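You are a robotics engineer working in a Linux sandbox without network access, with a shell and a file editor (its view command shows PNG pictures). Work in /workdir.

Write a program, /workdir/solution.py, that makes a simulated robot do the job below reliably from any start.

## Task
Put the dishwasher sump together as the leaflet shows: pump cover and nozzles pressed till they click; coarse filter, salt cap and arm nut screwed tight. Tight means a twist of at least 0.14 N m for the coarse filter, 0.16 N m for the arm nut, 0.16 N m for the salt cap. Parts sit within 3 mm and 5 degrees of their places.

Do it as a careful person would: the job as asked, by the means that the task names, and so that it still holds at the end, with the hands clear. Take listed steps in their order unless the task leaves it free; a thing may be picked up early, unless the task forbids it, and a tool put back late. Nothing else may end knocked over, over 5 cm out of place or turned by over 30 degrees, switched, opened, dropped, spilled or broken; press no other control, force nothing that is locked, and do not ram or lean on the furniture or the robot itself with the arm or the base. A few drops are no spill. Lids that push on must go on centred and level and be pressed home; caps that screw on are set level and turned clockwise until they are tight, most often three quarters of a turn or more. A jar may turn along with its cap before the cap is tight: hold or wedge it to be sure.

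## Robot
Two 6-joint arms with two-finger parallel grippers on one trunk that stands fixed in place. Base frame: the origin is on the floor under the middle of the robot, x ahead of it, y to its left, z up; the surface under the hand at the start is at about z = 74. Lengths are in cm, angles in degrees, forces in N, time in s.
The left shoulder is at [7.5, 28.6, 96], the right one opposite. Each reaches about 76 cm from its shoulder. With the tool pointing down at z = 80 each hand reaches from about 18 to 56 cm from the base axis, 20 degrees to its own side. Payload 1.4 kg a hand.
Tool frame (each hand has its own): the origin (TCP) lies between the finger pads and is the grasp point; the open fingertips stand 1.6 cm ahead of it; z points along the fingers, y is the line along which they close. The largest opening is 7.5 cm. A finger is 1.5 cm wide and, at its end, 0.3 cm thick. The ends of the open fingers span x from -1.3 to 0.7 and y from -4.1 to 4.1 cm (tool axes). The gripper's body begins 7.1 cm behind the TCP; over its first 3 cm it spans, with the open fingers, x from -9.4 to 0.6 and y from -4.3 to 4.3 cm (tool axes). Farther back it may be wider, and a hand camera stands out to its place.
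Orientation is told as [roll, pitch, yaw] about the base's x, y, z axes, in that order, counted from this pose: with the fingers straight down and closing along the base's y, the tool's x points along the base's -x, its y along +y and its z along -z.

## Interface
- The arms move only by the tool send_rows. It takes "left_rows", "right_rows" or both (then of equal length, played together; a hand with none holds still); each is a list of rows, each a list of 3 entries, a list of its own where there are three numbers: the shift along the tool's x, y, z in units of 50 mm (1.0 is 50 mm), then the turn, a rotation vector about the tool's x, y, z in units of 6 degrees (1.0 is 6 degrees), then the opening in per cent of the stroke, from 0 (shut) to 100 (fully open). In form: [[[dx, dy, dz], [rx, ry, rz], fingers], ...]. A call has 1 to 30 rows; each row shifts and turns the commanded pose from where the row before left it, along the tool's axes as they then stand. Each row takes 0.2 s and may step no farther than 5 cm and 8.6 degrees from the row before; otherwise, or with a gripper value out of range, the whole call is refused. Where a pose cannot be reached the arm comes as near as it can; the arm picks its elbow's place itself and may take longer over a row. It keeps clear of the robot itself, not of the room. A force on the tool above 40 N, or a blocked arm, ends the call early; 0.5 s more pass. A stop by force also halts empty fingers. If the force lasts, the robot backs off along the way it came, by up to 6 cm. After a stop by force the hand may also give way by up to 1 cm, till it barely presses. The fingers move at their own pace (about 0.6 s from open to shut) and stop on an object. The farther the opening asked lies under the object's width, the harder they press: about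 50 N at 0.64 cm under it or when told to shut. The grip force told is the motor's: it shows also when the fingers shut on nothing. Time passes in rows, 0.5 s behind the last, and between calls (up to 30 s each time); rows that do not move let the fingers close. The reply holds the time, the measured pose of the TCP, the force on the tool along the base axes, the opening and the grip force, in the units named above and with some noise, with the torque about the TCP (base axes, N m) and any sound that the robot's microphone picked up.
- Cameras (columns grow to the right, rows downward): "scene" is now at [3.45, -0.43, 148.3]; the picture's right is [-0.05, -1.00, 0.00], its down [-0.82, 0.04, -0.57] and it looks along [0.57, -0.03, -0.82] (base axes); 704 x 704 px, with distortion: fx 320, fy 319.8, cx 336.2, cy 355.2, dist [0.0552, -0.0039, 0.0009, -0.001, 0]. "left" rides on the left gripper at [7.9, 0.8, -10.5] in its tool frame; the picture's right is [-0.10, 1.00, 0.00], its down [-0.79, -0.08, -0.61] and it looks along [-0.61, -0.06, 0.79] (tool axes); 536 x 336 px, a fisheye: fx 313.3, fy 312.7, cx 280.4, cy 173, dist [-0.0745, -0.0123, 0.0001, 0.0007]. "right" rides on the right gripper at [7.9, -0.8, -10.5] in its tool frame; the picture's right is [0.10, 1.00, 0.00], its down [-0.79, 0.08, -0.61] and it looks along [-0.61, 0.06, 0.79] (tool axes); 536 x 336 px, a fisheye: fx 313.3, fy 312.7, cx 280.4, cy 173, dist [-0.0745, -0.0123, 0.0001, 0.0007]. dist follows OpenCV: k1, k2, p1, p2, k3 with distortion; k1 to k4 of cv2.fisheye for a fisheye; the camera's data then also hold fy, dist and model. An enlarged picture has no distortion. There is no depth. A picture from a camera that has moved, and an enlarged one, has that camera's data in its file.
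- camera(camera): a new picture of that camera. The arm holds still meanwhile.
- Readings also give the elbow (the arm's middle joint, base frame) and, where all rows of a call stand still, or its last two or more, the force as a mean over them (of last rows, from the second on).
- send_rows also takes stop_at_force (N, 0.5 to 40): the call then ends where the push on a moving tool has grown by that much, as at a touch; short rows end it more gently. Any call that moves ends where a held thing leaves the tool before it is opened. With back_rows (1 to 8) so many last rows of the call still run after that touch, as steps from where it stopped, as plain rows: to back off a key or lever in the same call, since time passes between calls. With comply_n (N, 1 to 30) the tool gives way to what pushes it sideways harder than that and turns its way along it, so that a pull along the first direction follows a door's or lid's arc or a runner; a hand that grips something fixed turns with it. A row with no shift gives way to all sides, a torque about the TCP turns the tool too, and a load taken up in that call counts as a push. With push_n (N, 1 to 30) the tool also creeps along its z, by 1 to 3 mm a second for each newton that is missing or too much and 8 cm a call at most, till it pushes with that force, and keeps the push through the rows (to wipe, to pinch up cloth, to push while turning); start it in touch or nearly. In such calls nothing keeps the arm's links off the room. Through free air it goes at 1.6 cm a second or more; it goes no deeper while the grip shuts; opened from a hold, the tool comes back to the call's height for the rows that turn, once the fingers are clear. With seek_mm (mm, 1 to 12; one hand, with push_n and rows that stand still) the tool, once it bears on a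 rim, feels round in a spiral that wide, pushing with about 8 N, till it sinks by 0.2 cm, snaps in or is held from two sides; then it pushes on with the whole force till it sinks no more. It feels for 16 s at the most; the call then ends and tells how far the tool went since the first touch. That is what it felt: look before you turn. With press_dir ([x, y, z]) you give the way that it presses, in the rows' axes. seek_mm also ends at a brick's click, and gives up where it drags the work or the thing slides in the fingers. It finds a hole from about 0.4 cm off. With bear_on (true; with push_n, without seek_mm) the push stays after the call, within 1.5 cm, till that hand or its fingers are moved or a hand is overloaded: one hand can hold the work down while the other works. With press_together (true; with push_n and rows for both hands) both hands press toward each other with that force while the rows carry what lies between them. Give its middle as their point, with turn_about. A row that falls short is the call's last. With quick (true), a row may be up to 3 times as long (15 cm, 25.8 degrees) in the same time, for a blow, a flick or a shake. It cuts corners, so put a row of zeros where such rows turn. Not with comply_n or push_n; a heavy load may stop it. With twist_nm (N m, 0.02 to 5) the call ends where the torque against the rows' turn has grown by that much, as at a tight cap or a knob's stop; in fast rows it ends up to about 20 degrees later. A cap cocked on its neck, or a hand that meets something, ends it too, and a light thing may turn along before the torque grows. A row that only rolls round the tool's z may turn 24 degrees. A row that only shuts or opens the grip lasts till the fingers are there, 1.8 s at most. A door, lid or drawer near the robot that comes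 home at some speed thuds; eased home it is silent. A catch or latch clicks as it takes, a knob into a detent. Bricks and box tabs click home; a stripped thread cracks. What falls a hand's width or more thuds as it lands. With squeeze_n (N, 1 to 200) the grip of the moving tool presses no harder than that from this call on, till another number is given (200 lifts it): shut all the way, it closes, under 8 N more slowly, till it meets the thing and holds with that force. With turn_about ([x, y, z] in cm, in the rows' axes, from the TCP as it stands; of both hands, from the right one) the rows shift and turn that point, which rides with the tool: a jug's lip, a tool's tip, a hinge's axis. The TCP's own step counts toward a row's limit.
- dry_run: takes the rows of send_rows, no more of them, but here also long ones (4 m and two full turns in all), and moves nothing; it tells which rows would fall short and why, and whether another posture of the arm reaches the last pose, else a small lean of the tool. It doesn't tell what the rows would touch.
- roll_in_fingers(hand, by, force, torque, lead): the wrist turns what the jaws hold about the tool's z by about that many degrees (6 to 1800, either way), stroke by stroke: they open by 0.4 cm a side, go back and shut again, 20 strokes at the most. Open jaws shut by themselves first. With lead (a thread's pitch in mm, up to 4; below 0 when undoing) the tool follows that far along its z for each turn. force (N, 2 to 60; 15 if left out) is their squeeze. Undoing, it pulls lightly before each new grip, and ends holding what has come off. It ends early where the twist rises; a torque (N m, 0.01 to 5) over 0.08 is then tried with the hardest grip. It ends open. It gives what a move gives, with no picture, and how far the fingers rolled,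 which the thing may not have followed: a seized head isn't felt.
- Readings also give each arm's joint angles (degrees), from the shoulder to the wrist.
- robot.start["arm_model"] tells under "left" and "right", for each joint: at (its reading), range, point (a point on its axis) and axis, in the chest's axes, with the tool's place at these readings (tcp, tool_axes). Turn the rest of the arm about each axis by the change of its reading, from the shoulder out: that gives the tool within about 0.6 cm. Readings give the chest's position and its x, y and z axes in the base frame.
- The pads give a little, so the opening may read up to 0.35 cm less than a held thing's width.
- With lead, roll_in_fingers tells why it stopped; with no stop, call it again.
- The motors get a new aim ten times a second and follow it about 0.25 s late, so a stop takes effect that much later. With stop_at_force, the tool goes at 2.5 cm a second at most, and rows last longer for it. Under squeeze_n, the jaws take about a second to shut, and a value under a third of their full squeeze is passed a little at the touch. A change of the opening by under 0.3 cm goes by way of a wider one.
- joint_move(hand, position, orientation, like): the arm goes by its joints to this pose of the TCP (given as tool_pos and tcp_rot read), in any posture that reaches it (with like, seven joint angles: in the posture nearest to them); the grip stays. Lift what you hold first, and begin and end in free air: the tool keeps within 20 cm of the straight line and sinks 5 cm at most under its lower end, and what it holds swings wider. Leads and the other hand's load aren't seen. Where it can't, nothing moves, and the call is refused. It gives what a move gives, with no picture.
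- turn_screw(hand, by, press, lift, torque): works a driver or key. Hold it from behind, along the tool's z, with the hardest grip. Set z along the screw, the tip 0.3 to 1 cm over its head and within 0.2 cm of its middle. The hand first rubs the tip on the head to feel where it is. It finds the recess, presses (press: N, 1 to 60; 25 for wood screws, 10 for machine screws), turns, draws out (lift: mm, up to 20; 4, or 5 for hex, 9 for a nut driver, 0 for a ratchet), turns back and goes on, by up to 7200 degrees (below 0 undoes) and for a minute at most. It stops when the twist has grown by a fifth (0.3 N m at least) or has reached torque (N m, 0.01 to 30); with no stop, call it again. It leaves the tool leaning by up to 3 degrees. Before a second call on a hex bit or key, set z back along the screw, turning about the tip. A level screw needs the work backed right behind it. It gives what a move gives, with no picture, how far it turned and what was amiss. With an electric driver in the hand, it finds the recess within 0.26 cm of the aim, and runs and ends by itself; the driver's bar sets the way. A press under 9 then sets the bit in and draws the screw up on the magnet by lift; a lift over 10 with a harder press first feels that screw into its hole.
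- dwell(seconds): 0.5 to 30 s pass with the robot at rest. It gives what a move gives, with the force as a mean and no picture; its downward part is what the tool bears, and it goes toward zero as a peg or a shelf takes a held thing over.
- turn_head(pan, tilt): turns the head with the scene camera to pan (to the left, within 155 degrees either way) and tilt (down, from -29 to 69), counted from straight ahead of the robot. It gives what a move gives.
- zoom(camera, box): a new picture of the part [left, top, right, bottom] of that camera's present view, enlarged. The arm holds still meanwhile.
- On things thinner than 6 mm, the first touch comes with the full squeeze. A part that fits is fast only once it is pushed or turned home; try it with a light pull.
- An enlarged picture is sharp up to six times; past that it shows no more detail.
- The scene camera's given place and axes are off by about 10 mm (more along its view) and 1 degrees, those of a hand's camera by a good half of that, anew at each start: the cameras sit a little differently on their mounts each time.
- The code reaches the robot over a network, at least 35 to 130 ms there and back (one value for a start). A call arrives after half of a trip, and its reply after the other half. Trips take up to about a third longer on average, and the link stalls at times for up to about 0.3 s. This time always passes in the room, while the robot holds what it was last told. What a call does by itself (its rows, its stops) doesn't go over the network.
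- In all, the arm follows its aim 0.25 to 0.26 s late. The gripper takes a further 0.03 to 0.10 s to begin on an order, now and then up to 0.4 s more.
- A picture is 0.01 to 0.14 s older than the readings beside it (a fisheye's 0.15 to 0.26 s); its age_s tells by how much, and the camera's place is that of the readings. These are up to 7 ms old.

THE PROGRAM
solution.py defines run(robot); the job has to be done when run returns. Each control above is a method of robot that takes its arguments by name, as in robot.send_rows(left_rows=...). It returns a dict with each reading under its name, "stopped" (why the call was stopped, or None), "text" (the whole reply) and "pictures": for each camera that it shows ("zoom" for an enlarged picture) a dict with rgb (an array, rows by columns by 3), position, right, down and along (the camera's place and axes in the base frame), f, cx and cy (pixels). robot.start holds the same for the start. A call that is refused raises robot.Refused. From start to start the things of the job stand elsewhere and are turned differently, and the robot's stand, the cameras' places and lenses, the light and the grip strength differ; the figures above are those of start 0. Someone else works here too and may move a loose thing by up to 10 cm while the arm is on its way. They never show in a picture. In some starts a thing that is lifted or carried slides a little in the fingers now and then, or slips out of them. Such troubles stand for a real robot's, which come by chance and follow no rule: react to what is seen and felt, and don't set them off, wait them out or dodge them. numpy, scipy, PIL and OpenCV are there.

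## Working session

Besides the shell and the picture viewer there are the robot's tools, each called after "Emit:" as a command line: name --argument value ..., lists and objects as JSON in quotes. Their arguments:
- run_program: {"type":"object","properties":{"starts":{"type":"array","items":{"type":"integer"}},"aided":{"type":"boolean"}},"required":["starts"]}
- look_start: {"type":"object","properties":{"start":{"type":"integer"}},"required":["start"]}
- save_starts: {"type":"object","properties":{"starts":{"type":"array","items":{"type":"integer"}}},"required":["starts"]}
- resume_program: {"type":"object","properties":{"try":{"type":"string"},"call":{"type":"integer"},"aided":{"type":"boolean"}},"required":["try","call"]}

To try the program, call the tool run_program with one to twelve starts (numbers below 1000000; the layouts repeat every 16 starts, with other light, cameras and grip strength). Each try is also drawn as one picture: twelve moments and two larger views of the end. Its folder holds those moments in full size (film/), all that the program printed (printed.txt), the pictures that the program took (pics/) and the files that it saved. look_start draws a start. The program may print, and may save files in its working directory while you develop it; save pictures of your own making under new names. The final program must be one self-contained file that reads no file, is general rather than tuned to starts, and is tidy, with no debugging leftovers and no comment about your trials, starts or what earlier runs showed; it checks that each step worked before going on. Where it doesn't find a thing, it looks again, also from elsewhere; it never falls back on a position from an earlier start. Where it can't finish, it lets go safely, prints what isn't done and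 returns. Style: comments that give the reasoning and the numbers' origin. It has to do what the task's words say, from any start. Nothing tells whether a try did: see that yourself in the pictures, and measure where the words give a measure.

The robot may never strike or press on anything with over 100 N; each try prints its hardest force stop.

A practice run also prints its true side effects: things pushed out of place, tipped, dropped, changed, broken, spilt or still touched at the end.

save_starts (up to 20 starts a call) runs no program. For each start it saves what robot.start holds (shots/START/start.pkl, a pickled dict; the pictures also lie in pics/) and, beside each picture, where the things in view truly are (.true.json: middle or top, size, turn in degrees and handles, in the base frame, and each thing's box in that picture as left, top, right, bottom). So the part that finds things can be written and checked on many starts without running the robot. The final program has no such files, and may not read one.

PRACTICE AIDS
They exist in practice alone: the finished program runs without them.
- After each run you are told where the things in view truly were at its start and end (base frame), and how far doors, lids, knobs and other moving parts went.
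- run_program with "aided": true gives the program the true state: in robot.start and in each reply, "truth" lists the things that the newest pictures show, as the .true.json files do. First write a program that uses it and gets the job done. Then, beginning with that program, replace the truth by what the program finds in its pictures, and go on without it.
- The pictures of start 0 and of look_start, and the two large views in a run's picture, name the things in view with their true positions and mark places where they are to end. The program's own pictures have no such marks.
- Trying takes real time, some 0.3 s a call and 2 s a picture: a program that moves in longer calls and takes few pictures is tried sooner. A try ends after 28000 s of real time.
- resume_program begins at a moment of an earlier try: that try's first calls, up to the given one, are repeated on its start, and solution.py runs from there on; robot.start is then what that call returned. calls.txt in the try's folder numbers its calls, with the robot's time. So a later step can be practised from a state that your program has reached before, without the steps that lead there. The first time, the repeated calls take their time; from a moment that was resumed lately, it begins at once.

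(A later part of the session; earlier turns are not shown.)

```bash
cd /workdir && cat src/70_arm.py src/80_plan.py
```

```text
# ----------------------------------------------------------------------------------------------
# The arms.
# ----------------------------------------------------------------------------------------------
OPEN = 7.5
JOINTS = (0, 1, 3, 4, 5, 6)    # of the seven readings, the third is always zero
JOINT_STIFFNESS = 100 * np.array([80, 80, 80, 10, 10, 10])    # N cm per radian, from pressing on the sump
DOWN = np.diag([-1.0, 1.0, -1.0])    # the tool's axes at roll, pitch and yaw 0

# A finger, from pictures of it, in sections: z, its x from and to, its y from and to (counted
# outward from half the opening).
FINGER = np.array([(1.7, -0.65, 0.67, -0.04, 0.2), (-1.29, -3.4, 0.8, 0.1, 0.62),
                   (-4.92, -8.0, 0.76, 0.25, 2.16), (-6.7, -10.0, 0.7, 0.3, 2.4)])


class Mishap(Exception):
    """A step went wrong in a way that a fresh look and another try may put right."""


def leaning(yaw, pitch):
    """Tool axes with the fingers leaning out by pitch toward yaw, and closing on the level."""
    return turned(yaw) @ rotation([0, -pitch, 0]) @ DOWN


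def between(start, end, stride):
    """Poses along the straight way, no farther apart than stride; 1 cm counts as 2.5 degrees."""
    step = offset(end, start)
    count = int(max(norm(step[:3]), norm(step[3:]) / (2.5 * DEG)) / stride) + 1
    return [nudged(start, step * (index + 1) / count) for index in range(count)]


def finger_outlines(opening):
    shape = Shape(0.1)
    for side, line in itertools.product((-1, 1), (
            [(0.67, 0.18, 1.445), (0.795, 0.62, -1.29), (0.755, 2.16, -4.92)], [(0.62, 0.02, 1.58), (0.62, 0.15, 1.58)],
            [(0.5, -0.04, 1.6), (-0.63, 0.01, 1.79)], [(-0.78, -0.035, 1.525), (-4.26, 0.16, -2.23)])):
        shape.lines(*[(x, side * (y + opening / 2), z) for x, y, z in line])
    return shape


class ReadingError:
    """Learns from sightings how the true pose of a tool differs from the read one.

    It is a Gaussian process over nudges. Its smooth part holds the scene camera's error (fixed
    in the room), the arm's sag (turning with the shoulder) and the hand camera's error (fixed in
    the tool); its rough part makes the newest sighting nearby count most."""

    def __init__(self, base):
        self.base = base
        self.sightings = []    # read pose, nudge to the seen pose, its covariance

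    def _features(self, pose):
        way = pose[:3, 3] - self.base
        shoulder = turned(np.arctan2(way[1], way[0]))
        room = lever(pose[:3, 3] - (50, 0, TABLE)) @ doubt(1.8, 1.0, 0.7, 1.0) ** 0.5
        smooth = np.hstack([room, np.kron(np.diag([0.5, 3 * DEG]), shoulder),
                            np.kron(np.diag([0.1, 0.7 * DEG]), pose[:3, :3])])
        return smooth, np.r_[pose[:3, 3], 10 * pose[:3, :3].ravel()]

    def _kernel(self, these, those):
        (a, here), (b, there) = (zip(*features) for features in (these, those))
        apart = norm(np.array(here)[:, None] - there, axis=2)
        return np.vstack(a) @ np.vstack(b).T + np.kron(np.exp(-apart / 40), doubt(0.3, 0.3, 0.8, 0.8))

    def learn(self, read, seen, spread):
        place = self._features(read)[1]
        self.sightings = [old for old in self.sightings[-40:] if norm(self._features(old[0])[1] - place) > 2.5]
        self.sightings.append((read, offset(seen, read), spread + doubt(0.005, 0.005, 0.03, 0.03)))
        reads, nudges, spreads = zip(*self.sightings)
        self.known = [self._features(pose) for pose in reads]
        self.inverse = inv(self._kernel(self.known, self.known) + block_diag(*spreads))
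        self.weights = self.inverse @ np.concatenate(nudges)

    def nudge(self, read):
        return self._kernel([self._features(read)], self.known) @ self.weights if self.sightings else np.zeros(6)

    def spread(self, read):
        here = [self._features(read)]
        if not self.sightings:
            return self._kernel(here, here)
        link = self._kernel(here, self.known)
        return self._kernel(here, here) - link @ self.inverse @ link.T


class Arm:
    """One arm with its gripper and camera. Poses are true ones unless they are called read or aim."""

    def __init__(self, robot, side):
        self.robot, self.side = robot, side
        start = robot.start
        self.links, self.chest = start["arm_model"][side], np.array(start["chest position"])
        self.base = (self.chest + self.links["point"][0]) * (1, 1, 0)
        self.error = ReadingError(self.base)
        self.heard = ""
        self._note(start)
        self.aim = self.read          # the commanded pose, from which rows count
        self.astray = False           # whether that is only a guess
        self.lag = np.zeros(6)        # by how much the aim has to lead the reading
        self.thrust = np.zeros(6)     # by how much more it leads in order to press down
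        self.opening = OPEN
        self.lens = start["pictures"][side]
        self.mount = inv(self.read) @ told_pose(self.lens)
        self.load, self.hold = None, None    # what is held, and its pose in the tool's frame
        self.grasp = None                    # the tool's pose in the load's frame when it was taken

    def _note(self, reply):
        self.reply = reply
        axes = Rotation.from_euler("xyz", reply[self.side + "_tcp_rot"], degrees=True).as_matrix() @ DOWN
        self.read = frame(axes, reply[self.side + "_tool_pos"])
        self.width = reply[self.side + "_gripper_width"]
        self.heard += str(reply.get("heard", ""))
        self.force = np.array(reply.get(self.side + "_mean force") or reply[self.side + "_ft_force"])
        self.twist = reply[self.side + "_ft_torque"][2]
        if extra(reply): note("  !!", extra(reply))

    @property
    def pose(self):
        return nudged(self.read, self.error.nudge(self.read))

    @property
    def held(self):
        """The pose of the load."""
        return self.pose @ self.hold

    @property
    def yaw(self):
        """Toward where the fingers lean."""
        return np.arctan2(-self.pose[0, 1], self.pose[1, 1])

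    def read_for(self, pose):
        read = nudged(pose, -self.error.nudge(self.read))
        for _ in range(2):
            read = nudged(pose, -self.error.nudge(read))
        return read

    def bearing(self, point):
        return np.arctan2(point[1] - self.base[1], point[0] - self.base[0])

    def posture(self, poses):
        """Shoulder-to-wrist stretch, and the wrist's pitch, yaw and roll, for any number of poses.

        From arm_model: links of 26.4 and 25.2 cm that start 2 cm off the base axis, 7.3 cm on to the
        wrist's yaw axis, 16.7 cm more to the TCP, which lies 4.4 cm off the roll axis."""
        poses = np.asarray(poses)
        origin = poses[..., :3, 3]
        somewhere = origin.reshape(-1, 3)[0]
        nudge = self.error.nudge(poses if poses.ndim == 2 else frame(leaning(self.bearing(somewhere), 0.5), somewhere))
        x, y, z = np.moveaxis(rotation(-nudge[3:]) @ poses[..., :3, :3], -1, 0)
        wrist = origin - nudge[:3] - 16.7 * z - 4.4 * x - self.base
        ahead = unit(wrist * (1, 1, 0))
        along = lambda a, b: (a * b).sum(-1)
        aside = np.cross(UP, ahead)
        lean = np.arctan2(along(z, ahead), -z[..., 2])
        out = along(wrist, ahead) - 7.3 * np.sin(lean) - 2
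        rise = wrist[..., 2] + 7.3 * np.cos(lean) - self.chest[2]
        stretch = np.hypot(out, rise)
        forearm = np.arctan2(rise, out) - np.arccos(np.minimum((stretch ** 2 + 25.2 ** 2 - 26.4 ** 2) / (50.4 * stretch), 1))
        return (stretch, forearm - lean + 76.2 * DEG, np.arcsin(np.clip(along(z, aside), -1, 1)),
                np.arctan2(along(x, aside), along(y, aside)))

    def play(self, aims, **options):
        """Sends the aim through these poses. Gives whether a twist that was asked for ended that."""
        for first in range(0, len(aims), 30):
            rows = []
            for aim in aims[first:first + 30]:
                step, self.aim = inv(self.aim) @ aim, aim
                rows.append([(step[:3, 3] / 5).round(6).tolist(), (rotvec(step) / (6 * DEG)).round(6).tolist(),
                             100 * self.opening / OPEN])
            self._note(self.robot.send_rows(**{self.side + "_rows": rows}, **options))
            stopped = self.reply["stopped"]
            if stopped or "out of reach" in self.reply["text"]:
                # The robot has then set the aim back to about where the tool is.
                self.aim, self.lag, self.thrust, self.astray = self.read, np.zeros(6), np.zeros(6), True
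                if not stopped or "torque grew" not in stopped:
                    raise Mishap(f"the {self.side} arm fell short: {stopped or 'out of reach'}")
                return True
        return False

    def renew_aim(self):
        """After a stop the aim is known only roughly; a joint move, in free air, sets it outright."""
        angles = Rotation.from_matrix(self.read[:3, :3] @ DOWN).as_euler("xyz", degrees=True)
        with contextlib.suppress(self.robot.Refused):
            reply = self.robot.joint_move(hand=self.side, position=self.read[:3, 3].tolist(), orientation=angles.tolist(),
                                          like=self.reply[self.side + "_joint angles"])
            self.aim, self.astray = self.read, bool(reply["stopped"])
            self._note(reply)

    def give(self):
        """The lead of the aim at which the fingertips press straight down with 1 N.

        The wrist is much softer than the shoulder, so merely aiming lower would also push outward."""
        moved, columns = np.eye(4), []
        for joint in JOINTS:
            axis, point = moved[:3, :3] @ self.links["axis"][joint], apply(moved, self.links["point"][joint])
            columns.append(np.r_[np.cross(axis, self.read[:3, 3] - self.chest - point), axis])
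            turn = rotation(axis * DEG * (self.reply[self.side + "_joint angles"][joint] - self.links["at"][joint]))
            moved = frame(turn, point - turn @ point) @ moved
        down = -self.read[:3, :3] @ self.pose[2, :3]
        torques = np.array(columns) @ np.r_[down, np.cross(self.read[:3, :3] @ PINCH, down)]
        return torques / JOINT_STIFFNESS @ columns

    def move(self, *poses, stride=3.0, push=0.0, rest=0, **options):
        """Goes through the poses in straight lines, eases into the last and stays for rest rows."""
        self.thrust = push * self.give()
        aims = [self.aim]
        for pose in poses:
            aims += between(aims[-1], nudged(self.read_for(pose), self.lag + self.thrust), stride)
        return self.play(aims[1:-1] + between(aims[-2], aims[-1], 1.0) + rest * aims[-1:], **options)

    def make_up(self, point, across=0.8, height=0.7, turn=0.3):
        """Lets later moves make up these shares of what the last one missed by at the point.

        Part of each miss is chance, and a turn of the hand reverses joints, whose friction then
        upsets the place: so less than the whole is made up, and least of the turn."""
        to_point = lever(point - self.pose[:3, 3])
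        miss = to_point @ (offset(self.aim, self.read) - self.thrust - self.lag)
        self.lag += inv(to_point) @ (miss * (across, across, height, turn, turn, turn))
        most = np.repeat((1.2, 2.5 * DEG), 3)    # more than this is no friction but something in the way
        self.lag = np.clip(self.lag, -most, most)

    def shut(self, pose):
        """Softly: a pad that meets a fixed part first would jolt the arm with the whole squeeze.

        Even so the joints' friction is shaken loose, and the arm goes right to its aim."""
        self.opening, self.lag = 0.0, np.zeros(6)
        self.move(pose, rest=1, squeeze_n=22)

    def release(self):
        """Takes the strain out of the arm, so that it does not spring away, and opens a little."""
        self.lag = np.zeros(6)
        self.move(self.pose, stride=0.8)
        self.opening, self.load = min(self.width + 2 * PLAY + 0.15, OPEN), None
        self.play([self.aim])

    def look(self, points):
        """An enlarged picture of these points, with the hand itself masked out."""
        tool = self.pose
        local = apply(inv(tool @ self.mount), points)
        view = View(zoomed(self.robot, self.side, self.lens, local), tool @ self.mount)
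        bodies = [list(itertools.product((-10, 0.7), (-9, 9), (-5.8, -9)))]
        for side, index in itertools.product((-1, 1), range(len(FINGER) - 1)):
            bodies.append([(x, side * (y + self.width / 2), row[0])
                           for row in FINGER[index:index + 2] for x in row[1:3] for y in row[3:]])
        for body in bodies:
            cv2.fillConvexPoly(view.blind, cv2.convexHull(view.pixels(apply(tool, body)).astype(np.int32)), 1)
        view.blind = cv2.dilate(view.blind, np.ones((7, 7), np.uint8))
        return view

    def find_mount(self):
        """Finds where the camera truly sits from how it sees the open fingers."""
        tips = list(itertools.product((-3, 1), (-5, 5), (-3, 3)))
        view = View(zoomed(self.robot, self.side, self.lens, apply(inv(self.mount), tips)), self.mount)
        prior = doubt(0.5, 0.5, 0.6, 0.6)
        prior[:3, :3] += np.outer(self.mount[:3, 2], self.mount[:3, 2])    # 1 cm more along its view
        fit = fitted([view], [(finger_outlines(self.width), np.eye(4))], np.eye(4), prior)
        note(self.side, "mount", fit.quality)
        if fit.quality > 0.6:
            self.mount = inv(fit.pose) @ self.mount
        return fit.quality > 0.6


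# ----------------------------------------------------------------------------------------------
# Choosing grasps and ways that keep the hand clear and the arm away from its limits.
# ----------------------------------------------------------------------------------------------
PINCH = np.array([0, 0, 1.0])    # the parts are low, so they are held near the fingertips
TIPS = np.array([(0.65, 0, 1.58), (-0.63, 0, 1.79)])
PLAY = 0.5                       # between each open pad and the part
FULL_STRETCH = 50.7              # of 51.6 cm: the readings go astray as the elbow straightens
SEATING_PITCH = 37 * DEG         # leaning more, the camera sees the seats too much from the side
YAW_STEP = 10 * DEG
FIRST_STROKE, STROKE = 60 * DEG, 100 * DEG    # of screwing; the first is made in the carrying grasp


def hand_balls(opening):
    """The hand as balls (x, y, z, radius) in the tool's frame, as measured on side views."""
    balls = []
    for side, z in itertools.product((-1, 1), (1.65, 0.9, 0, -1.1, -2.4, -3.8, -5.2, -6.6)):
        x0, x1, _, thick = (np.interp(-z, -FINGER[:, 0], column) for column in FINGER[:, 1:].T)
        balls += [(x, side * (opening / 2 + thick / 2), z - min(thick / 2, 0.15), thick / 2)
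                  for x in np.linspace(x0 + thick / 2, x1 - thick / 2, int((x1 - x0) / (0.9 + thick)) + 2)]
    balls += [(x, y, -8.1, 1.5) for x in (-8.8, -6.1, -3.3, -0.6) for y in (-3.8, -1.3, 1.3, 3.8)]    # rail
    balls += [(-4.4, 0, -12, 3.6), (-4.4, 0, -18, 5.5), (-4.4, 0, -24, 6)]                             # wrist
    balls += [(x, 0, -12, 1.2) for x in (1, 3.5, 6, 8.5)]                                              # stalk
    balls += [(x, y, z, 0) for x, z in ((10.15, -12.2), (8.46, -10.3)) for y in (-2, 0, 2)]            # camera
    balls = np.array(balls)
    balls[:, 3] += 0.03 * norm(balls[:, [0, 2]] - PINCH[[0, 2]], axis=1)    # for 1.7 degrees of doubt
    return balls


def gaps(balls, poses, obstacles, floor=TABLE):
    """For each pose and ball: the gap to the floor or the nearest obstacle, if that is within 3 cm."""
    poses = np.asarray(poses)
    centres = balls[:, :3] @ poses[:, :3, :3].transpose(0, 2, 1) + poses[:, None, :3, 3]
    nearest = centres[..., 2] - floor
    for shape, pose in obstacles:
        hull = apply(pose, shape.hull)
        margin = balls[:, 3:] + 3
        close = ((centres > hull.min(0) - margin) & (centres < hull.max(0) + margin)).all(-1)
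        if close.any():
            nearest[close] = np.minimum(nearest[close], shape.distance(apply(inv(pose), centres[close])))
    return nearest - balls[:, 3]


def balls_of(thing, pose=np.eye(4)):
    return np.pad(apply(pose, thing.shape.hull), ((0, 0), (0, 1)))


def strain(arm, poses, opening, obstacles):
    """How awkward each tool pose is: about 1 for each mild drawback, infinite where it won't do."""
    poses = np.asarray(poses)
    stretch, pitch, yaw, roll = arm.posture(poses)
    # The angles keep some degrees inside the joints' ranges; folded tighter, the arm meets itself.
    fine = ((stretch < FULL_STRETCH) & (stretch > 20) & (np.abs(pitch) < 81 * DEG) & (np.abs(yaw) < 75 * DEG)
            & (np.abs(roll) < 106 * DEG) & (norm((poses @ arm.mount)[:, :2, 3] - arm.base[:2], axis=1) > 14))
    cost = (np.maximum(stretch - 45, 0) / 2.5) ** 2 + (np.maximum(26 - stretch, 0) / 3) ** 2 + (roll / (50 * DEG)) ** 2
    cost[~fine] = np.inf
    if fine.any():
        gap = gaps(hand_balls(min(opening, OPEN)), poses[fine], obstacles)
        cost[fine] += np.where(gap.min(1) > 0.02, 0.6 * np.exp(-np.abs(gap) / 0.4).sum(1), np.inf)
    return cost


def blindness(arm, poses, top, obstacles):
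    """The cost of other things hiding a part's top from the camera, 2.5 cm above each tool pose."""
    eyes = (poses @ arm.mount)[:, :3, 3] + 2.5 * UP
    targets = top + np.array([-1, 0, 1])[:, None, None] * poses[:, :3, 1]
    points = targets + np.linspace(0.1, 1, 14)[:, None, None, None] * (eyes - targets)
    gap = gaps(np.pad(points.reshape(-1, 3), ((0, 0), (0, 1))), [np.eye(4)], obstacles)
    return 8 * (gap.reshape(points.shape[:-1]).min(0) < 0.6).sum(0)


def lean_cost(pitch):
    """At 10 degrees the TCP is right under the wrist, so that pressing down does not tip the hand."""
    return ((pitch - 10 * DEG) / (16 * DEG)) ** 2


def grasp(grip, pitch, yaw):
    """The tool's pose in the frame of the upright thing."""
    axes = leaning(yaw, pitch)
    return frame(axes, (grip.along, 0, grip.lowest - ((TIPS - PINCH) @ axes[2]).min()) - axes @ PINCH)


# grasp: the tool in the thing's frame; seat: the thing's pose at the end, if one was asked for.
Plan = collections.namedtuple("Plan", "cost arm width grasp seat", defaults=(np.inf, None, None, None, None))
TURNS = np.array([upright(0, 0, 0, yaw) for yaw in np.arange(0, 2 * np.pi - 0.01, YAW_STEP)])


def planned(arms, thing, pose, obstacles, seat=None, screwed=False, grips=None):
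    """The best way to take the thing from pose and, in the same grasp, to set it on seat.

    A thing that is to be screwed may be set on turned any way, but needs room for a first stroke."""
    best = Plan()
    repeat = 1 if screwed else max(1, round(thing.period / YAW_STEP))
    for arm, grip in itertools.product(arms, grips or [grip for grip in thing.grips if grip.seats or seat is None]):
        chosen = np.round(np.array(grip.yaws) / YAW_STEP).astype(int) if grip.yaws else np.arange(len(TURNS))
        shifts, opening = np.arange(0, len(TURNS), repeat), grip.width + 2 * PLAY
        top = apply(pose, 2 * thing.shape.middle + (grip.along, 0, 0))
        for pitch in np.arange(-6 * DEG, 66 * DEG if seat is None else SEATING_PITCH, 3 * DEG):
            if lean_cost(pitch) > best.cost:
                continue
            grasps = upright(grip.along, 0, 0) @ TURNS @ grasp(grip._replace(along=0), pitch, 0)
            poses = pose @ grasps[chosen]
            taking = lean_cost(pitch) + strain(arm, poses, opening, obstacles)
            if taking.min() >= best.cost:
                continue
            taking += blindness(arm, poses, top, obstacles)
            for axes in thing.tried:    # what went wrong is tried again some 20 degrees differently
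                taking += 2 * np.exp(-((poses[:, :3, :3] - axes) ** 2).sum((1, 2)) / 0.15)
            setting = np.zeros(len(TURNS)) if seat is None else strain(arm, seat @ grasps, opening, obstacles)
            if screwed:
                setting = np.mean([np.roll(setting, back) for back in range(round(FIRST_STROKE / YAW_STEP) + 1)], 0)
            total = taking[:, None] + setting[(chosen[:, None] + shifts) % len(TURNS)]
            which, shift = np.unravel_index(total.argmin(), total.shape)
            if total.min() < best.cost:
                best = Plan(total.min(), arm, grip.width, grasps[chosen[which]],
                            None if seat is None else seat @ TURNS[shifts[shift]])
    return best


def stroke_for(arm, thing, obstacles):
    """The pitch, and the yaw to start from, at which the hand turns the thing most easily."""
    grip, count, options = thing.grips[0], round(STROKE / YAW_STEP) + 1, []
    for pitch in np.arange(10, 41, 4) * DEG:
        poses = upright(*thing.pose[:3, 3]) @ TURNS @ grasp(grip, pitch, 0)
        cost = strain(arm, poses, grip.width + 2 * PLAY, obstacles)
        cost = lean_cost(pitch) + np.mean([np.roll(cost, back) for back in range(count)], 0)
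        options.append((cost.min(), pitch, cost.argmin() * YAW_STEP))
    if min(options)[0] == np.inf:
        raise Mishap(f"the {arm.side} hand has no room to turn the {thing.name}")
    return min(options)[1:]


def within_reach(arm, pose, spare=0.0):
    """The pose, drawn in toward the shoulder until the arm has this much of its length to spare."""
    for _ in range(3):
        excess = max(0, arm.posture(pose)[0] + spare - FULL_STRETCH)
        pose = shifted(pose, -excess * unit((pose[:3, 3] - arm.base) * (1, 1, 0)))
    return pose


def way_to(arm, goal, obstacles):
    """Up, across and down: the corners of a way on which hand and load clear everything by 2 cm."""
    start, balls = arm.pose, hand_balls(max(arm.width, arm.opening))
    if arm.load:
        balls = np.vstack([balls, np.pad(apply(arm.hold, arm.load.shape.hull), ((0, 0), (0, 1)))])
    for height in max(start[2, 3], goal[2, 3]) + np.arange(0, 20, 1.0):
        corners = [within_reach(arm, shifted(end, UP * (height - end[2, 3])), 2.5 if arm.astray else 0.5)
                   for end in (start, goal)]
        if gaps(balls, corners[:1] + between(*corners, 1.0), obstacles).min() > 2:
            break
    return corners + [within_reach(arm, goal)]
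```

```bash
cd /workdir && cat src/85_bench.py src/90_hands.py
```

```text
# ----------------------------------------------------------------------------------------------
# What is known about the bench. The sump is bolted down, so it is the measure of all the rest:
# every camera is located by how it sees the sump.
# ----------------------------------------------------------------------------------------------
# x and y from and to: the mat within the arms' reach, short of the other kit beyond y = 45.
HALVES = {"left": (22, 82, -8, 46), "right": (22, 82, -66, -6)}
WHOLE = (22, 82, -66, 46)
SEEN = 0.45    # true finds score 0.55 to 0.95, false ones under 0.4
SUNK = {"valve ball": 0.2, "yellow nozzle": 0.7, "green nozzle": 0.7}    # into holes of the peg board


def grid(region, step):
    x, y = np.meshgrid(np.arange(*region[:2], step), np.arange(*region[2:], step))
    return np.c_[x.ravel(), y.ravel(), np.full(x.size, TABLE)]


def around(thing, margin, pose=None):
    """Points that enclose the thing with a margin."""
    hull = apply(thing.pose if pose is None else pose, thing.shape.hull)
    return (hull[:, None] + margin * np.vstack([np.eye(3), -np.eye(3)])).reshape(-1, 3)


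class Bench:
    def __init__(self, robot):
        self.robot = robot
        self.things = make_kit()
        self.sump, self.board, self.bar = (self.things[name] for name in ("sump", "peg board", "nozzle arm"))
        self.loose = [self.board] + [self.things[step.part] for step in STEPS]
        self.arms = {side: Arm(robot, side) for side in HALVES}
        self.lens = robot.start["pictures"]["scene"]
        self.eye = told_pose(self.lens)

    def models(self, *but):
        return [thing.model for thing in self.things.values() if thing.pose is not None and thing not in but]

    def scene_view(self, points):
        return View(zoomed(self.robot, "scene", self.lens, apply(inv(self.eye), points)), self.eye)

    def find_sump(self):
        for pan, tilt in ((-8, 57), (0, 50), (-16, 62)):    # the first centres the mat
            self.robot.turn_head(pan=pan, tilt=tilt)
            self.lens = self.robot.camera(camera="scene")["pictures"]["scene"]
            self.eye = told_pose(self.lens)
            found = searched(self.scene_view(corners_of(WHOLE)), self.sump, np.eye(4), grid((32, 66, -26, 14), 0.6), [])
            for _, guess in found[:3]:
                view = self.scene_view(around(self.sump, 2, guess))
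                prior = doubt(0.3, 0.3, 1.2, 1)
                prior[:3, :3] += 2 * np.outer(view.pose[:3, 2], view.pose[:3, 2])
                fit = fitted([view], [(self.sump.shape, np.eye(4))], guess, prior)
                if fit.quality > 0.75:
                    self.sump.pose = upright(*guess[:2, 3], TABLE, yaw_of(fit.pose))
                    self.eye = self.sump.pose @ inv(fit.pose) @ self.eye
                    return
        raise Mishap("the sump is not to be seen")

    def spots_for(self, thing, region):
        """Where the thing could lie: on the mat or on the peg board, and not inside another thing."""
        spots = grid(region, 0.5 if np.ptp(thing.shape.hull[:, 0]) > 10 else 0.25)
        for other in self.things.values():
            if other.pose is None or other is thing:
                continue
            local, hull = apply(inv(other.pose), spots * (1, 1, 0) + UP * other.centre[2]), other.shape.hull
            inside = ((local > 0.9 * hull.min(0)) & (local < 0.9 * hull.max(0))).all(1)
            if other is self.board:
                spots[inside, 2] += 1.3 - SUNK.get(thing.name.rstrip(" 12"), 0)
            elif other.name == "sieve rest":
                spots[inside, 2] -= SIEVE_REST[2]
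            else:
                spots = spots[~inside]
        if thing.name == "flat sieve" and self.things["sieve rest"].pose is None:
            spots[:, 2] -= SIEVE_REST[2]    # it hides its rest
        return spots

    def survey(self):
        """Looks for the loose things where they last were, and for the missing ones all over the mat."""
        views = {side: self.scene_view(corners_of(np.add(half, (0, 0, -6, 6)))) for side, half in HALVES.items()}
        for thing in self.loose:
            if thing.pose is not None and not thing.fast and not any(
                    judged(view, thing, frame(thing.pose), frame(None, thing.pose[:3, 3]), self.models(thing))[0] > SEEN
                    for view in views.values()):
                note("survey: lost", thing.name)
                thing.pose = None
        # The large things go first, since they carry or hide the small ones.
        for thing in sorted(self.loose, key=lambda thing: -np.prod(np.ptp(thing.shape.hull, axis=0))):
            if thing.pose is None:
                found = [entry for side, view in views.items()
                         for entry in searched(view, thing, np.eye(4), self.spots_for(thing, HALVES[side]), self.models())]
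                score, thing.pose = max([(SEEN, None), *found], key=lambda entry: entry[0])
                note("survey", thing.name, score, None if thing.pose is None else (thing.pose[:3, 3], round(yaw_of(thing.pose) / DEG)))
        sieve, rest = self.things["flat sieve"], self.things["sieve rest"]
        if rest.pose is None and sieve.pose is not None:
            rest.pose = sieve.pose @ upright(*SIEVE_REST)

    def sight(self, arm, thing, views, looseness, least=0.55):
        """Fits a resting thing in hand views and learns from it where the arm is. Gives the fit."""
        tool = arm.pose
        to_thing = lever(thing.pose[:3, 3] - tool[:3, 3])
        prior = to_thing @ (2 * arm.error.spread(arm.read) + doubt(0.05, 0.05, 0.2, 0.2)) @ to_thing.T + looseness
        fit = fitted(views, [(thing.shape, np.eye(4))], thing.pose, prior, self.models(thing))
        note("  sight", thing.name, fit.quality, fit.count, offset(fit.pose, thing.pose) * U)
        dump(views, thing, fit, self.models(thing))
        if fit.quality < least or fit.count < 25:
            return None
        back = inv(to_thing)
        arm.error.learn(arm.read, thing.pose @ inv(fit.pose) @ tool, back @ (4 * fit.spread + looseness) @ back.T)
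        change = arm.pose @ inv(tool)
        for view in views:
            view.pose = change @ view.pose
        if arm.load:
            arm.load.pose = arm.pose @ arm.hold
        return fit._replace(pose=change @ fit.pose)

    def sight_sump(self, arm, *more_views):
        # Up to 45 degrees off the camera's axis: wider pictures get too coarse.
        points = apply(inv(arm.pose @ arm.mount), around(self.sump, 2))
        points = points / np.maximum(points[:, 2:], 1e-3)
        points = np.c_[np.clip(points[:, :2], -0.9, 0.9), np.ones(len(points))]
        view = arm.look(apply(arm.pose @ arm.mount, points))
        return self.sight(arm, self.sump, [view, *more_views], doubt(0, 0, 0, 0))

    def sight_loose(self, arm, thing, margin):
        """Updates where a loose thing lies, as this arm sees it."""
        view = arm.look(around(thing, 0.4 + margin))
        fit = self.sight(arm, thing, [view], doubt(0.3 * margin, 0.1, 0.5, 6))
        if fit:
            axes = turned(yaw_of(fit.pose @ inv(thing.pose))) @ thing.pose[:3, :3]
            thing.pose = frame(axes, apply(fit.pose, thing.shape.middle) - axes @ thing.shape.middle)
        return fit

    def sight_placed(self, arm, thing, looseness, *more_views):
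        """Updates where a thing on the sump is, from one picture with the sump and one without."""
        views = [arm.look(around(thing, 0.8)), *more_views]
        self.sight_sump(arm, *views)
        fit = fitted(views, [(thing.shape, np.eye(4))], thing.pose, looseness, self.models(thing))
        note("  placed", thing.name, fit.quality, fit.count, offset(fit.pose, thing.pose) * U)
        dump(views, thing, fit, self.models(thing))
        if fit.quality < 0.55 or fit.count < 25:
            return False
        thing.pose = fit.pose
        return True

    def sight_bar(self, arm, *more_views):
        """Updates how the nozzle arm, which turns freely on its spindle, has swung with its nozzles."""
        spread = 4
        for _ in range(9):
            before = yaw_of(self.bar.pose)
            if not self.sight_placed(arm, self.bar, doubt(0.1, 0.1, 0.7, spread), *more_views):
                # Look for it more widely, and then farther round.
                self.bar.pose, spread = self.bar.pose @ upright(0, 0, 0, 36 * DEG * (spread > 4)), 15
            elif abs(wrapped(yaw_of(self.bar.pose) - before)) < 2 * DEG:
                break
            else:
                self.robot.dwell(seconds=2)    # it may be swinging still
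            more_views = ()
        else:
            raise Mishap("the nozzle arm is not seen at rest on its spindle")
        for step in STEPS:
            if step.mate == self.bar.name and self.things[step.part].fast:
                self.things[step.part].pose = self.bar.pose @ upright(*step.place)

    def sight_load(self, arm):
        """Updates how the load sits in the fingers, where it may have slid. Gives the picture."""
        load, tool = arm.load, arm.pose
        load.pose = arm.held
        pinch = frame(tool, apply(tool, PINCH))    # it turns and slides about the pads
        axes, place = np.kron(np.eye(2), tool[:3, :3]), inv(pinch) @ load.pose
        fits = []
        for looseness in (1, 3.5) if arm.width > 0.2 else ():
            view = arm.look(around(load, 0.6 * looseness))
            prior = axes @ np.diag(looseness * np.array([0.2, 0.04, 0.2, 1.2 * DEG, 5 * DEG, 2 * DEG])) ** 2 @ axes.T
            fit = fitted([view], [(load.shape, place)], pinch, prior, self.models(load))
            note("  load", load.name, fit.quality, fit.count, axes.T @ offset(fit.pose, pinch) * U, arm.width)
            dump([view], load, fit._replace(pose=fit.pose @ place), self.models(load))
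            fits.append((fit.quality, looseness, fit.pose, view))
            if fit.quality > 0.65:
                break
        if not fits or max(fits)[0] < 0.5:
            raise Mishap(f"the {load.name} is not seen in the fingers")
        load.pose = max(fits)[2] @ place
        arm.hold = inv(tool) @ load.pose
        return max(fits)[3]


# ----------------------------------------------------------------------------------------------
# Taking things and putting them down.
# ----------------------------------------------------------------------------------------------
STAGING = (29, 58, -49, 37)    # the part of the mat that is easy to reach and clear of the leaflet
EASY = 9                       # a plan that costs more is worth a second grasp


class Hands(Bench):
    def travel(self, arm, goal):
        up, *onward = way_to(arm, goal, self.models(arm.load))
        arm.lag = np.zeros(6)
        if arm.astray:
            arm.move(up)
            arm.renew_aim()
        arm.move(up, *onward)

    def park(self, arm):
        """High up and to the side, where the arm hides nothing from the scene camera."""
        place = np.array([27, 44 * np.sign(arm.base[1]), 100])
        if norm(arm.pose[:3, 3] - place) > 6:
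            self.travel(arm, frame(leaning(arm.bearing(place), 20 * DEG), place))

    def take_turn(self, arm):
        """Gets the other arm out of the way and, the first time, this one to know its error."""
        for other in self.arms.values():
            if other is not arm:
                self.park(other)
        middle = self.sump.pose[:3, 3]
        # From 11 cm short of the sump and 18 cm up, the camera sees all of it beside the fingers.
        for turn, pitch in ((0, 16), (25, 24), (-20, 20), (10, 12)):
            if len(arm.error.sightings) >= 2:
                return
            yaw = arm.bearing(middle) + turn * DEG * np.sign(arm.base[1])
            self.travel(arm, frame(leaning(yaw, pitch * DEG), middle + turned(yaw) @ (-11, 0, 18)))
            self.sight_sump(arm)
        if not arm.error.sightings:
            raise Mishap(f"the {arm.side} camera does not see the sump")

    def take_hold(self, plan, thing):
        """Comes down on the thing, looking twice on the way, and shuts the fingers on it."""
        if not plan.arm:
            raise Mishap(f"no hand can get at the {thing.name}")
        arm, wide = plan.arm, plan.width + 2 * PLAY
        self.take_turn(arm)
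        thing.tried += ((thing.pose @ plan.grasp)[:3, :3],)

        def over(height):
            return within_reach(arm, shifted(thing.pose @ plan.grasp, UP * height))

        depth = apply(thing.pose, thing.shape.hull)[:, 2].max() - apply(over(0), TIPS)[:, 2].min()
        arm.opening = min(OPEN, wide + 2)
        self.travel(arm, over(depth + 2))
        for margin, height, opening, turn in ((1.5, depth + 0.6, wide + 2, 0.7), (0.4, min(depth, 0.5), wide, 0.3)):
            if not self.sight_loose(arm, thing, margin):
                raise Mishap(f"the {thing.name} is not where it was")
            arm.make_up(over(0)[:3, 3], turn=turn)
            arm.opening = min(OPEN, opening)
            arm.move(over(height), stride=0.3)
        for _ in range(3):
            arm.make_up(over(0)[:3, 3])
            arm.move(over(0), stride=0.15)
            if np.abs(offset(arm.pose, over(0))[:3]).max() < 0.15:
                break
        note("  at grasp", _, offset(arm.pose, over(0)) * U, arm.posture(arm.pose)[0])
        arm.shut(over(0))
        note("  shut", arm.width, plan.width, offset(arm.pose, over(0))[:3])
        if abs(arm.width - plan.width) > 0.5:
            raise Mishap(f"the fingers missed the {thing.name}")
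        arm.load, arm.hold, arm.grasp = thing, inv(arm.pose) @ thing.pose, plan.grasp

    def lift(self, arm, height):
        arm.move(within_reach(arm, shifted(arm.pose, UP * height)), stride=0.7, squeeze_n=200)

    def pick(self, plan, thing):
        note("PICK", thing.name, plan.arm.side, plan.cost, np.arccos(-(thing.pose @ plan.grasp)[2, 2]) / DEG, thing.pose[:3, 3])
        self.take_hold(plan, thing)
        self.lift(plan.arm, 2.5)
        self.sight_load(plan.arm)

    def sink(self, arm, seat, height, turn=0.3):
        """One stage of the way down the seat's axis. Gives the height that the load got to."""
        arm.make_up(arm.held[:3, 3], turn=turn)
        drop = arm.held[2, 3] - seat[2, 3] - height
        arm.move(within_reach(arm, shifted(seat, UP * height) @ inv(arm.hold)), stride=np.clip(abs(drop) / 4, 0.08, 0.5))
        note("   sink %.2f" % height, offset(arm.held, seat) * U)
        return arm.held[2, 3] - seat[2, 3]

    def land(self, arm, seat):
        """The last of the way down. Each time that the load falls short, the arm leans on it more."""
        if arm.held[2, 3] - seat[2, 3] > 0.9:
            self.sink(arm, seat, 0.6)
            self.sink(arm, seat, 0.3)
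        for _ in range(3):
            if self.sink(arm, seat, -0.15) < 0.12:
                break

    def let_go(self, arm):
        arm.load.pose = arm.held
        arm.release()
        self.lift(arm, 4)

    def free_place(self, arm, thing, held_at, width, drawback=lambda pose: 0):
        """A clear place on the mat for the thing in this grasp: (drawback, pose), the least of a few."""
        others, options = self.models(thing), []
        spots = grid(STAGING, 2.5)
        # Near where the thing is, and about 42 cm out, where the hand can lean every way.
        order = norm(spots - thing.centre, axis=1) + 2 * np.abs(norm((spots - arm.base)[:, :2], axis=1) - 42)
        for spot in spots[np.argsort(order)]:
            poses = upright(*spot) @ TURNS
            poses = poses[gaps(balls_of(thing)[::3], poses, others, floor=-np.inf).min(1) > 2.9]
            if not len(poses):
                continue
            costs = strain(arm, poses @ held_at, width + 2 * PLAY, others)
            for index in np.argsort(costs)[:7 if thing.period else 1:2]:
                if costs[index] < np.inf:
                    later = drawback(poses[index])
                    options.append((later + costs[index] / 3, len(options), later, poses[index]))
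            if len(options) > (8 if options and min(options)[2] < EASY else 40):
                break
        return min(options)[2:] if options else (np.inf, None)

    def put_down(self, arm, place):
        thing = arm.load
        note("PUT", thing.name, place[:3, 3], yaw_of(place) / DEG)
        self.travel(arm, shifted(place, UP * 2.5) @ inv(arm.hold))
        self.sight_load(arm)
        self.sink(arm, place, 1.3, turn=0.8)
        # So far from the last sighting the table's height is unsure by half a centimetre: aiming that
        # much under it, the soft arm presses with about 3 N at the most.
        for height in (0.4, -0.6):
            self.sink(arm, place, height)
        arm.error.learn(arm.read, shifted(arm.pose, UP * (place[2, 3] - arm.held[2, 3])), doubt(9, 0.1, 30, 30))
        self.let_go(arm)
        thing.pose = frame(place, (*thing.pose[:2, 3], place[2, 3]))
        if not self.sight_loose(arm, thing, 0.8):
            raise Mishap(f"the {thing.name} did not stay where it was put")

    def next_move(self, thing, seat, screwed):
        """What to do toward getting the thing on its seat: (plan, what it takes, where that is put).

        Far parts can only be reached with the hand laid too flat for seating them, so they are
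        first brought nearer; and a part that stands in the hand's way is first set aside."""
        arms, others = self.arms.values(), self.models(thing)
        direct = planned(arms, thing, thing.pose, others, seat, screwed)
        options = [(direct.cost, 0, direct, thing, None)]
        if direct.cost > EASY:
            fetch = planned(arms, thing, thing.pose, others)
            if fetch.arm:
                later, place = self.free_place(fetch.arm, thing, fetch.grasp, fetch.width,
                                               lambda pose: planned(arms, thing, pose, others, seat, screwed).cost)
                options.append((max(fetch.cost, later) + 3, 1, fetch, thing, place))
        for other in self.loose if min(options)[0] > 2 * EASY else ():
            if other is thing or not other.grips or other.pose is None or norm(other.centre - thing.centre) > 28:
                continue
            rest = self.models(thing, other)
            if planned(arms, thing, thing.pose, rest).cost + EASY > min(options)[0]:
                continue
            away = planned(arms, other, other.pose, self.models(other))
            if away.arm:
                later, place = self.free_place(
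                    away.arm, other, away.grasp, away.width,
                    lambda pose: planned(arms, thing, thing.pose, [*rest, (other.shape, pose)]).cost)
                options.append((max(away.cost, later) + EASY, len(options), away, other, place))
        note("options", [(round(o[0], 1), o[3].name) for o in options])
        if min(options)[0] == np.inf:
            raise Mishap(f"no hand can get at the {thing.name}")
        return min(options)[2:]
```

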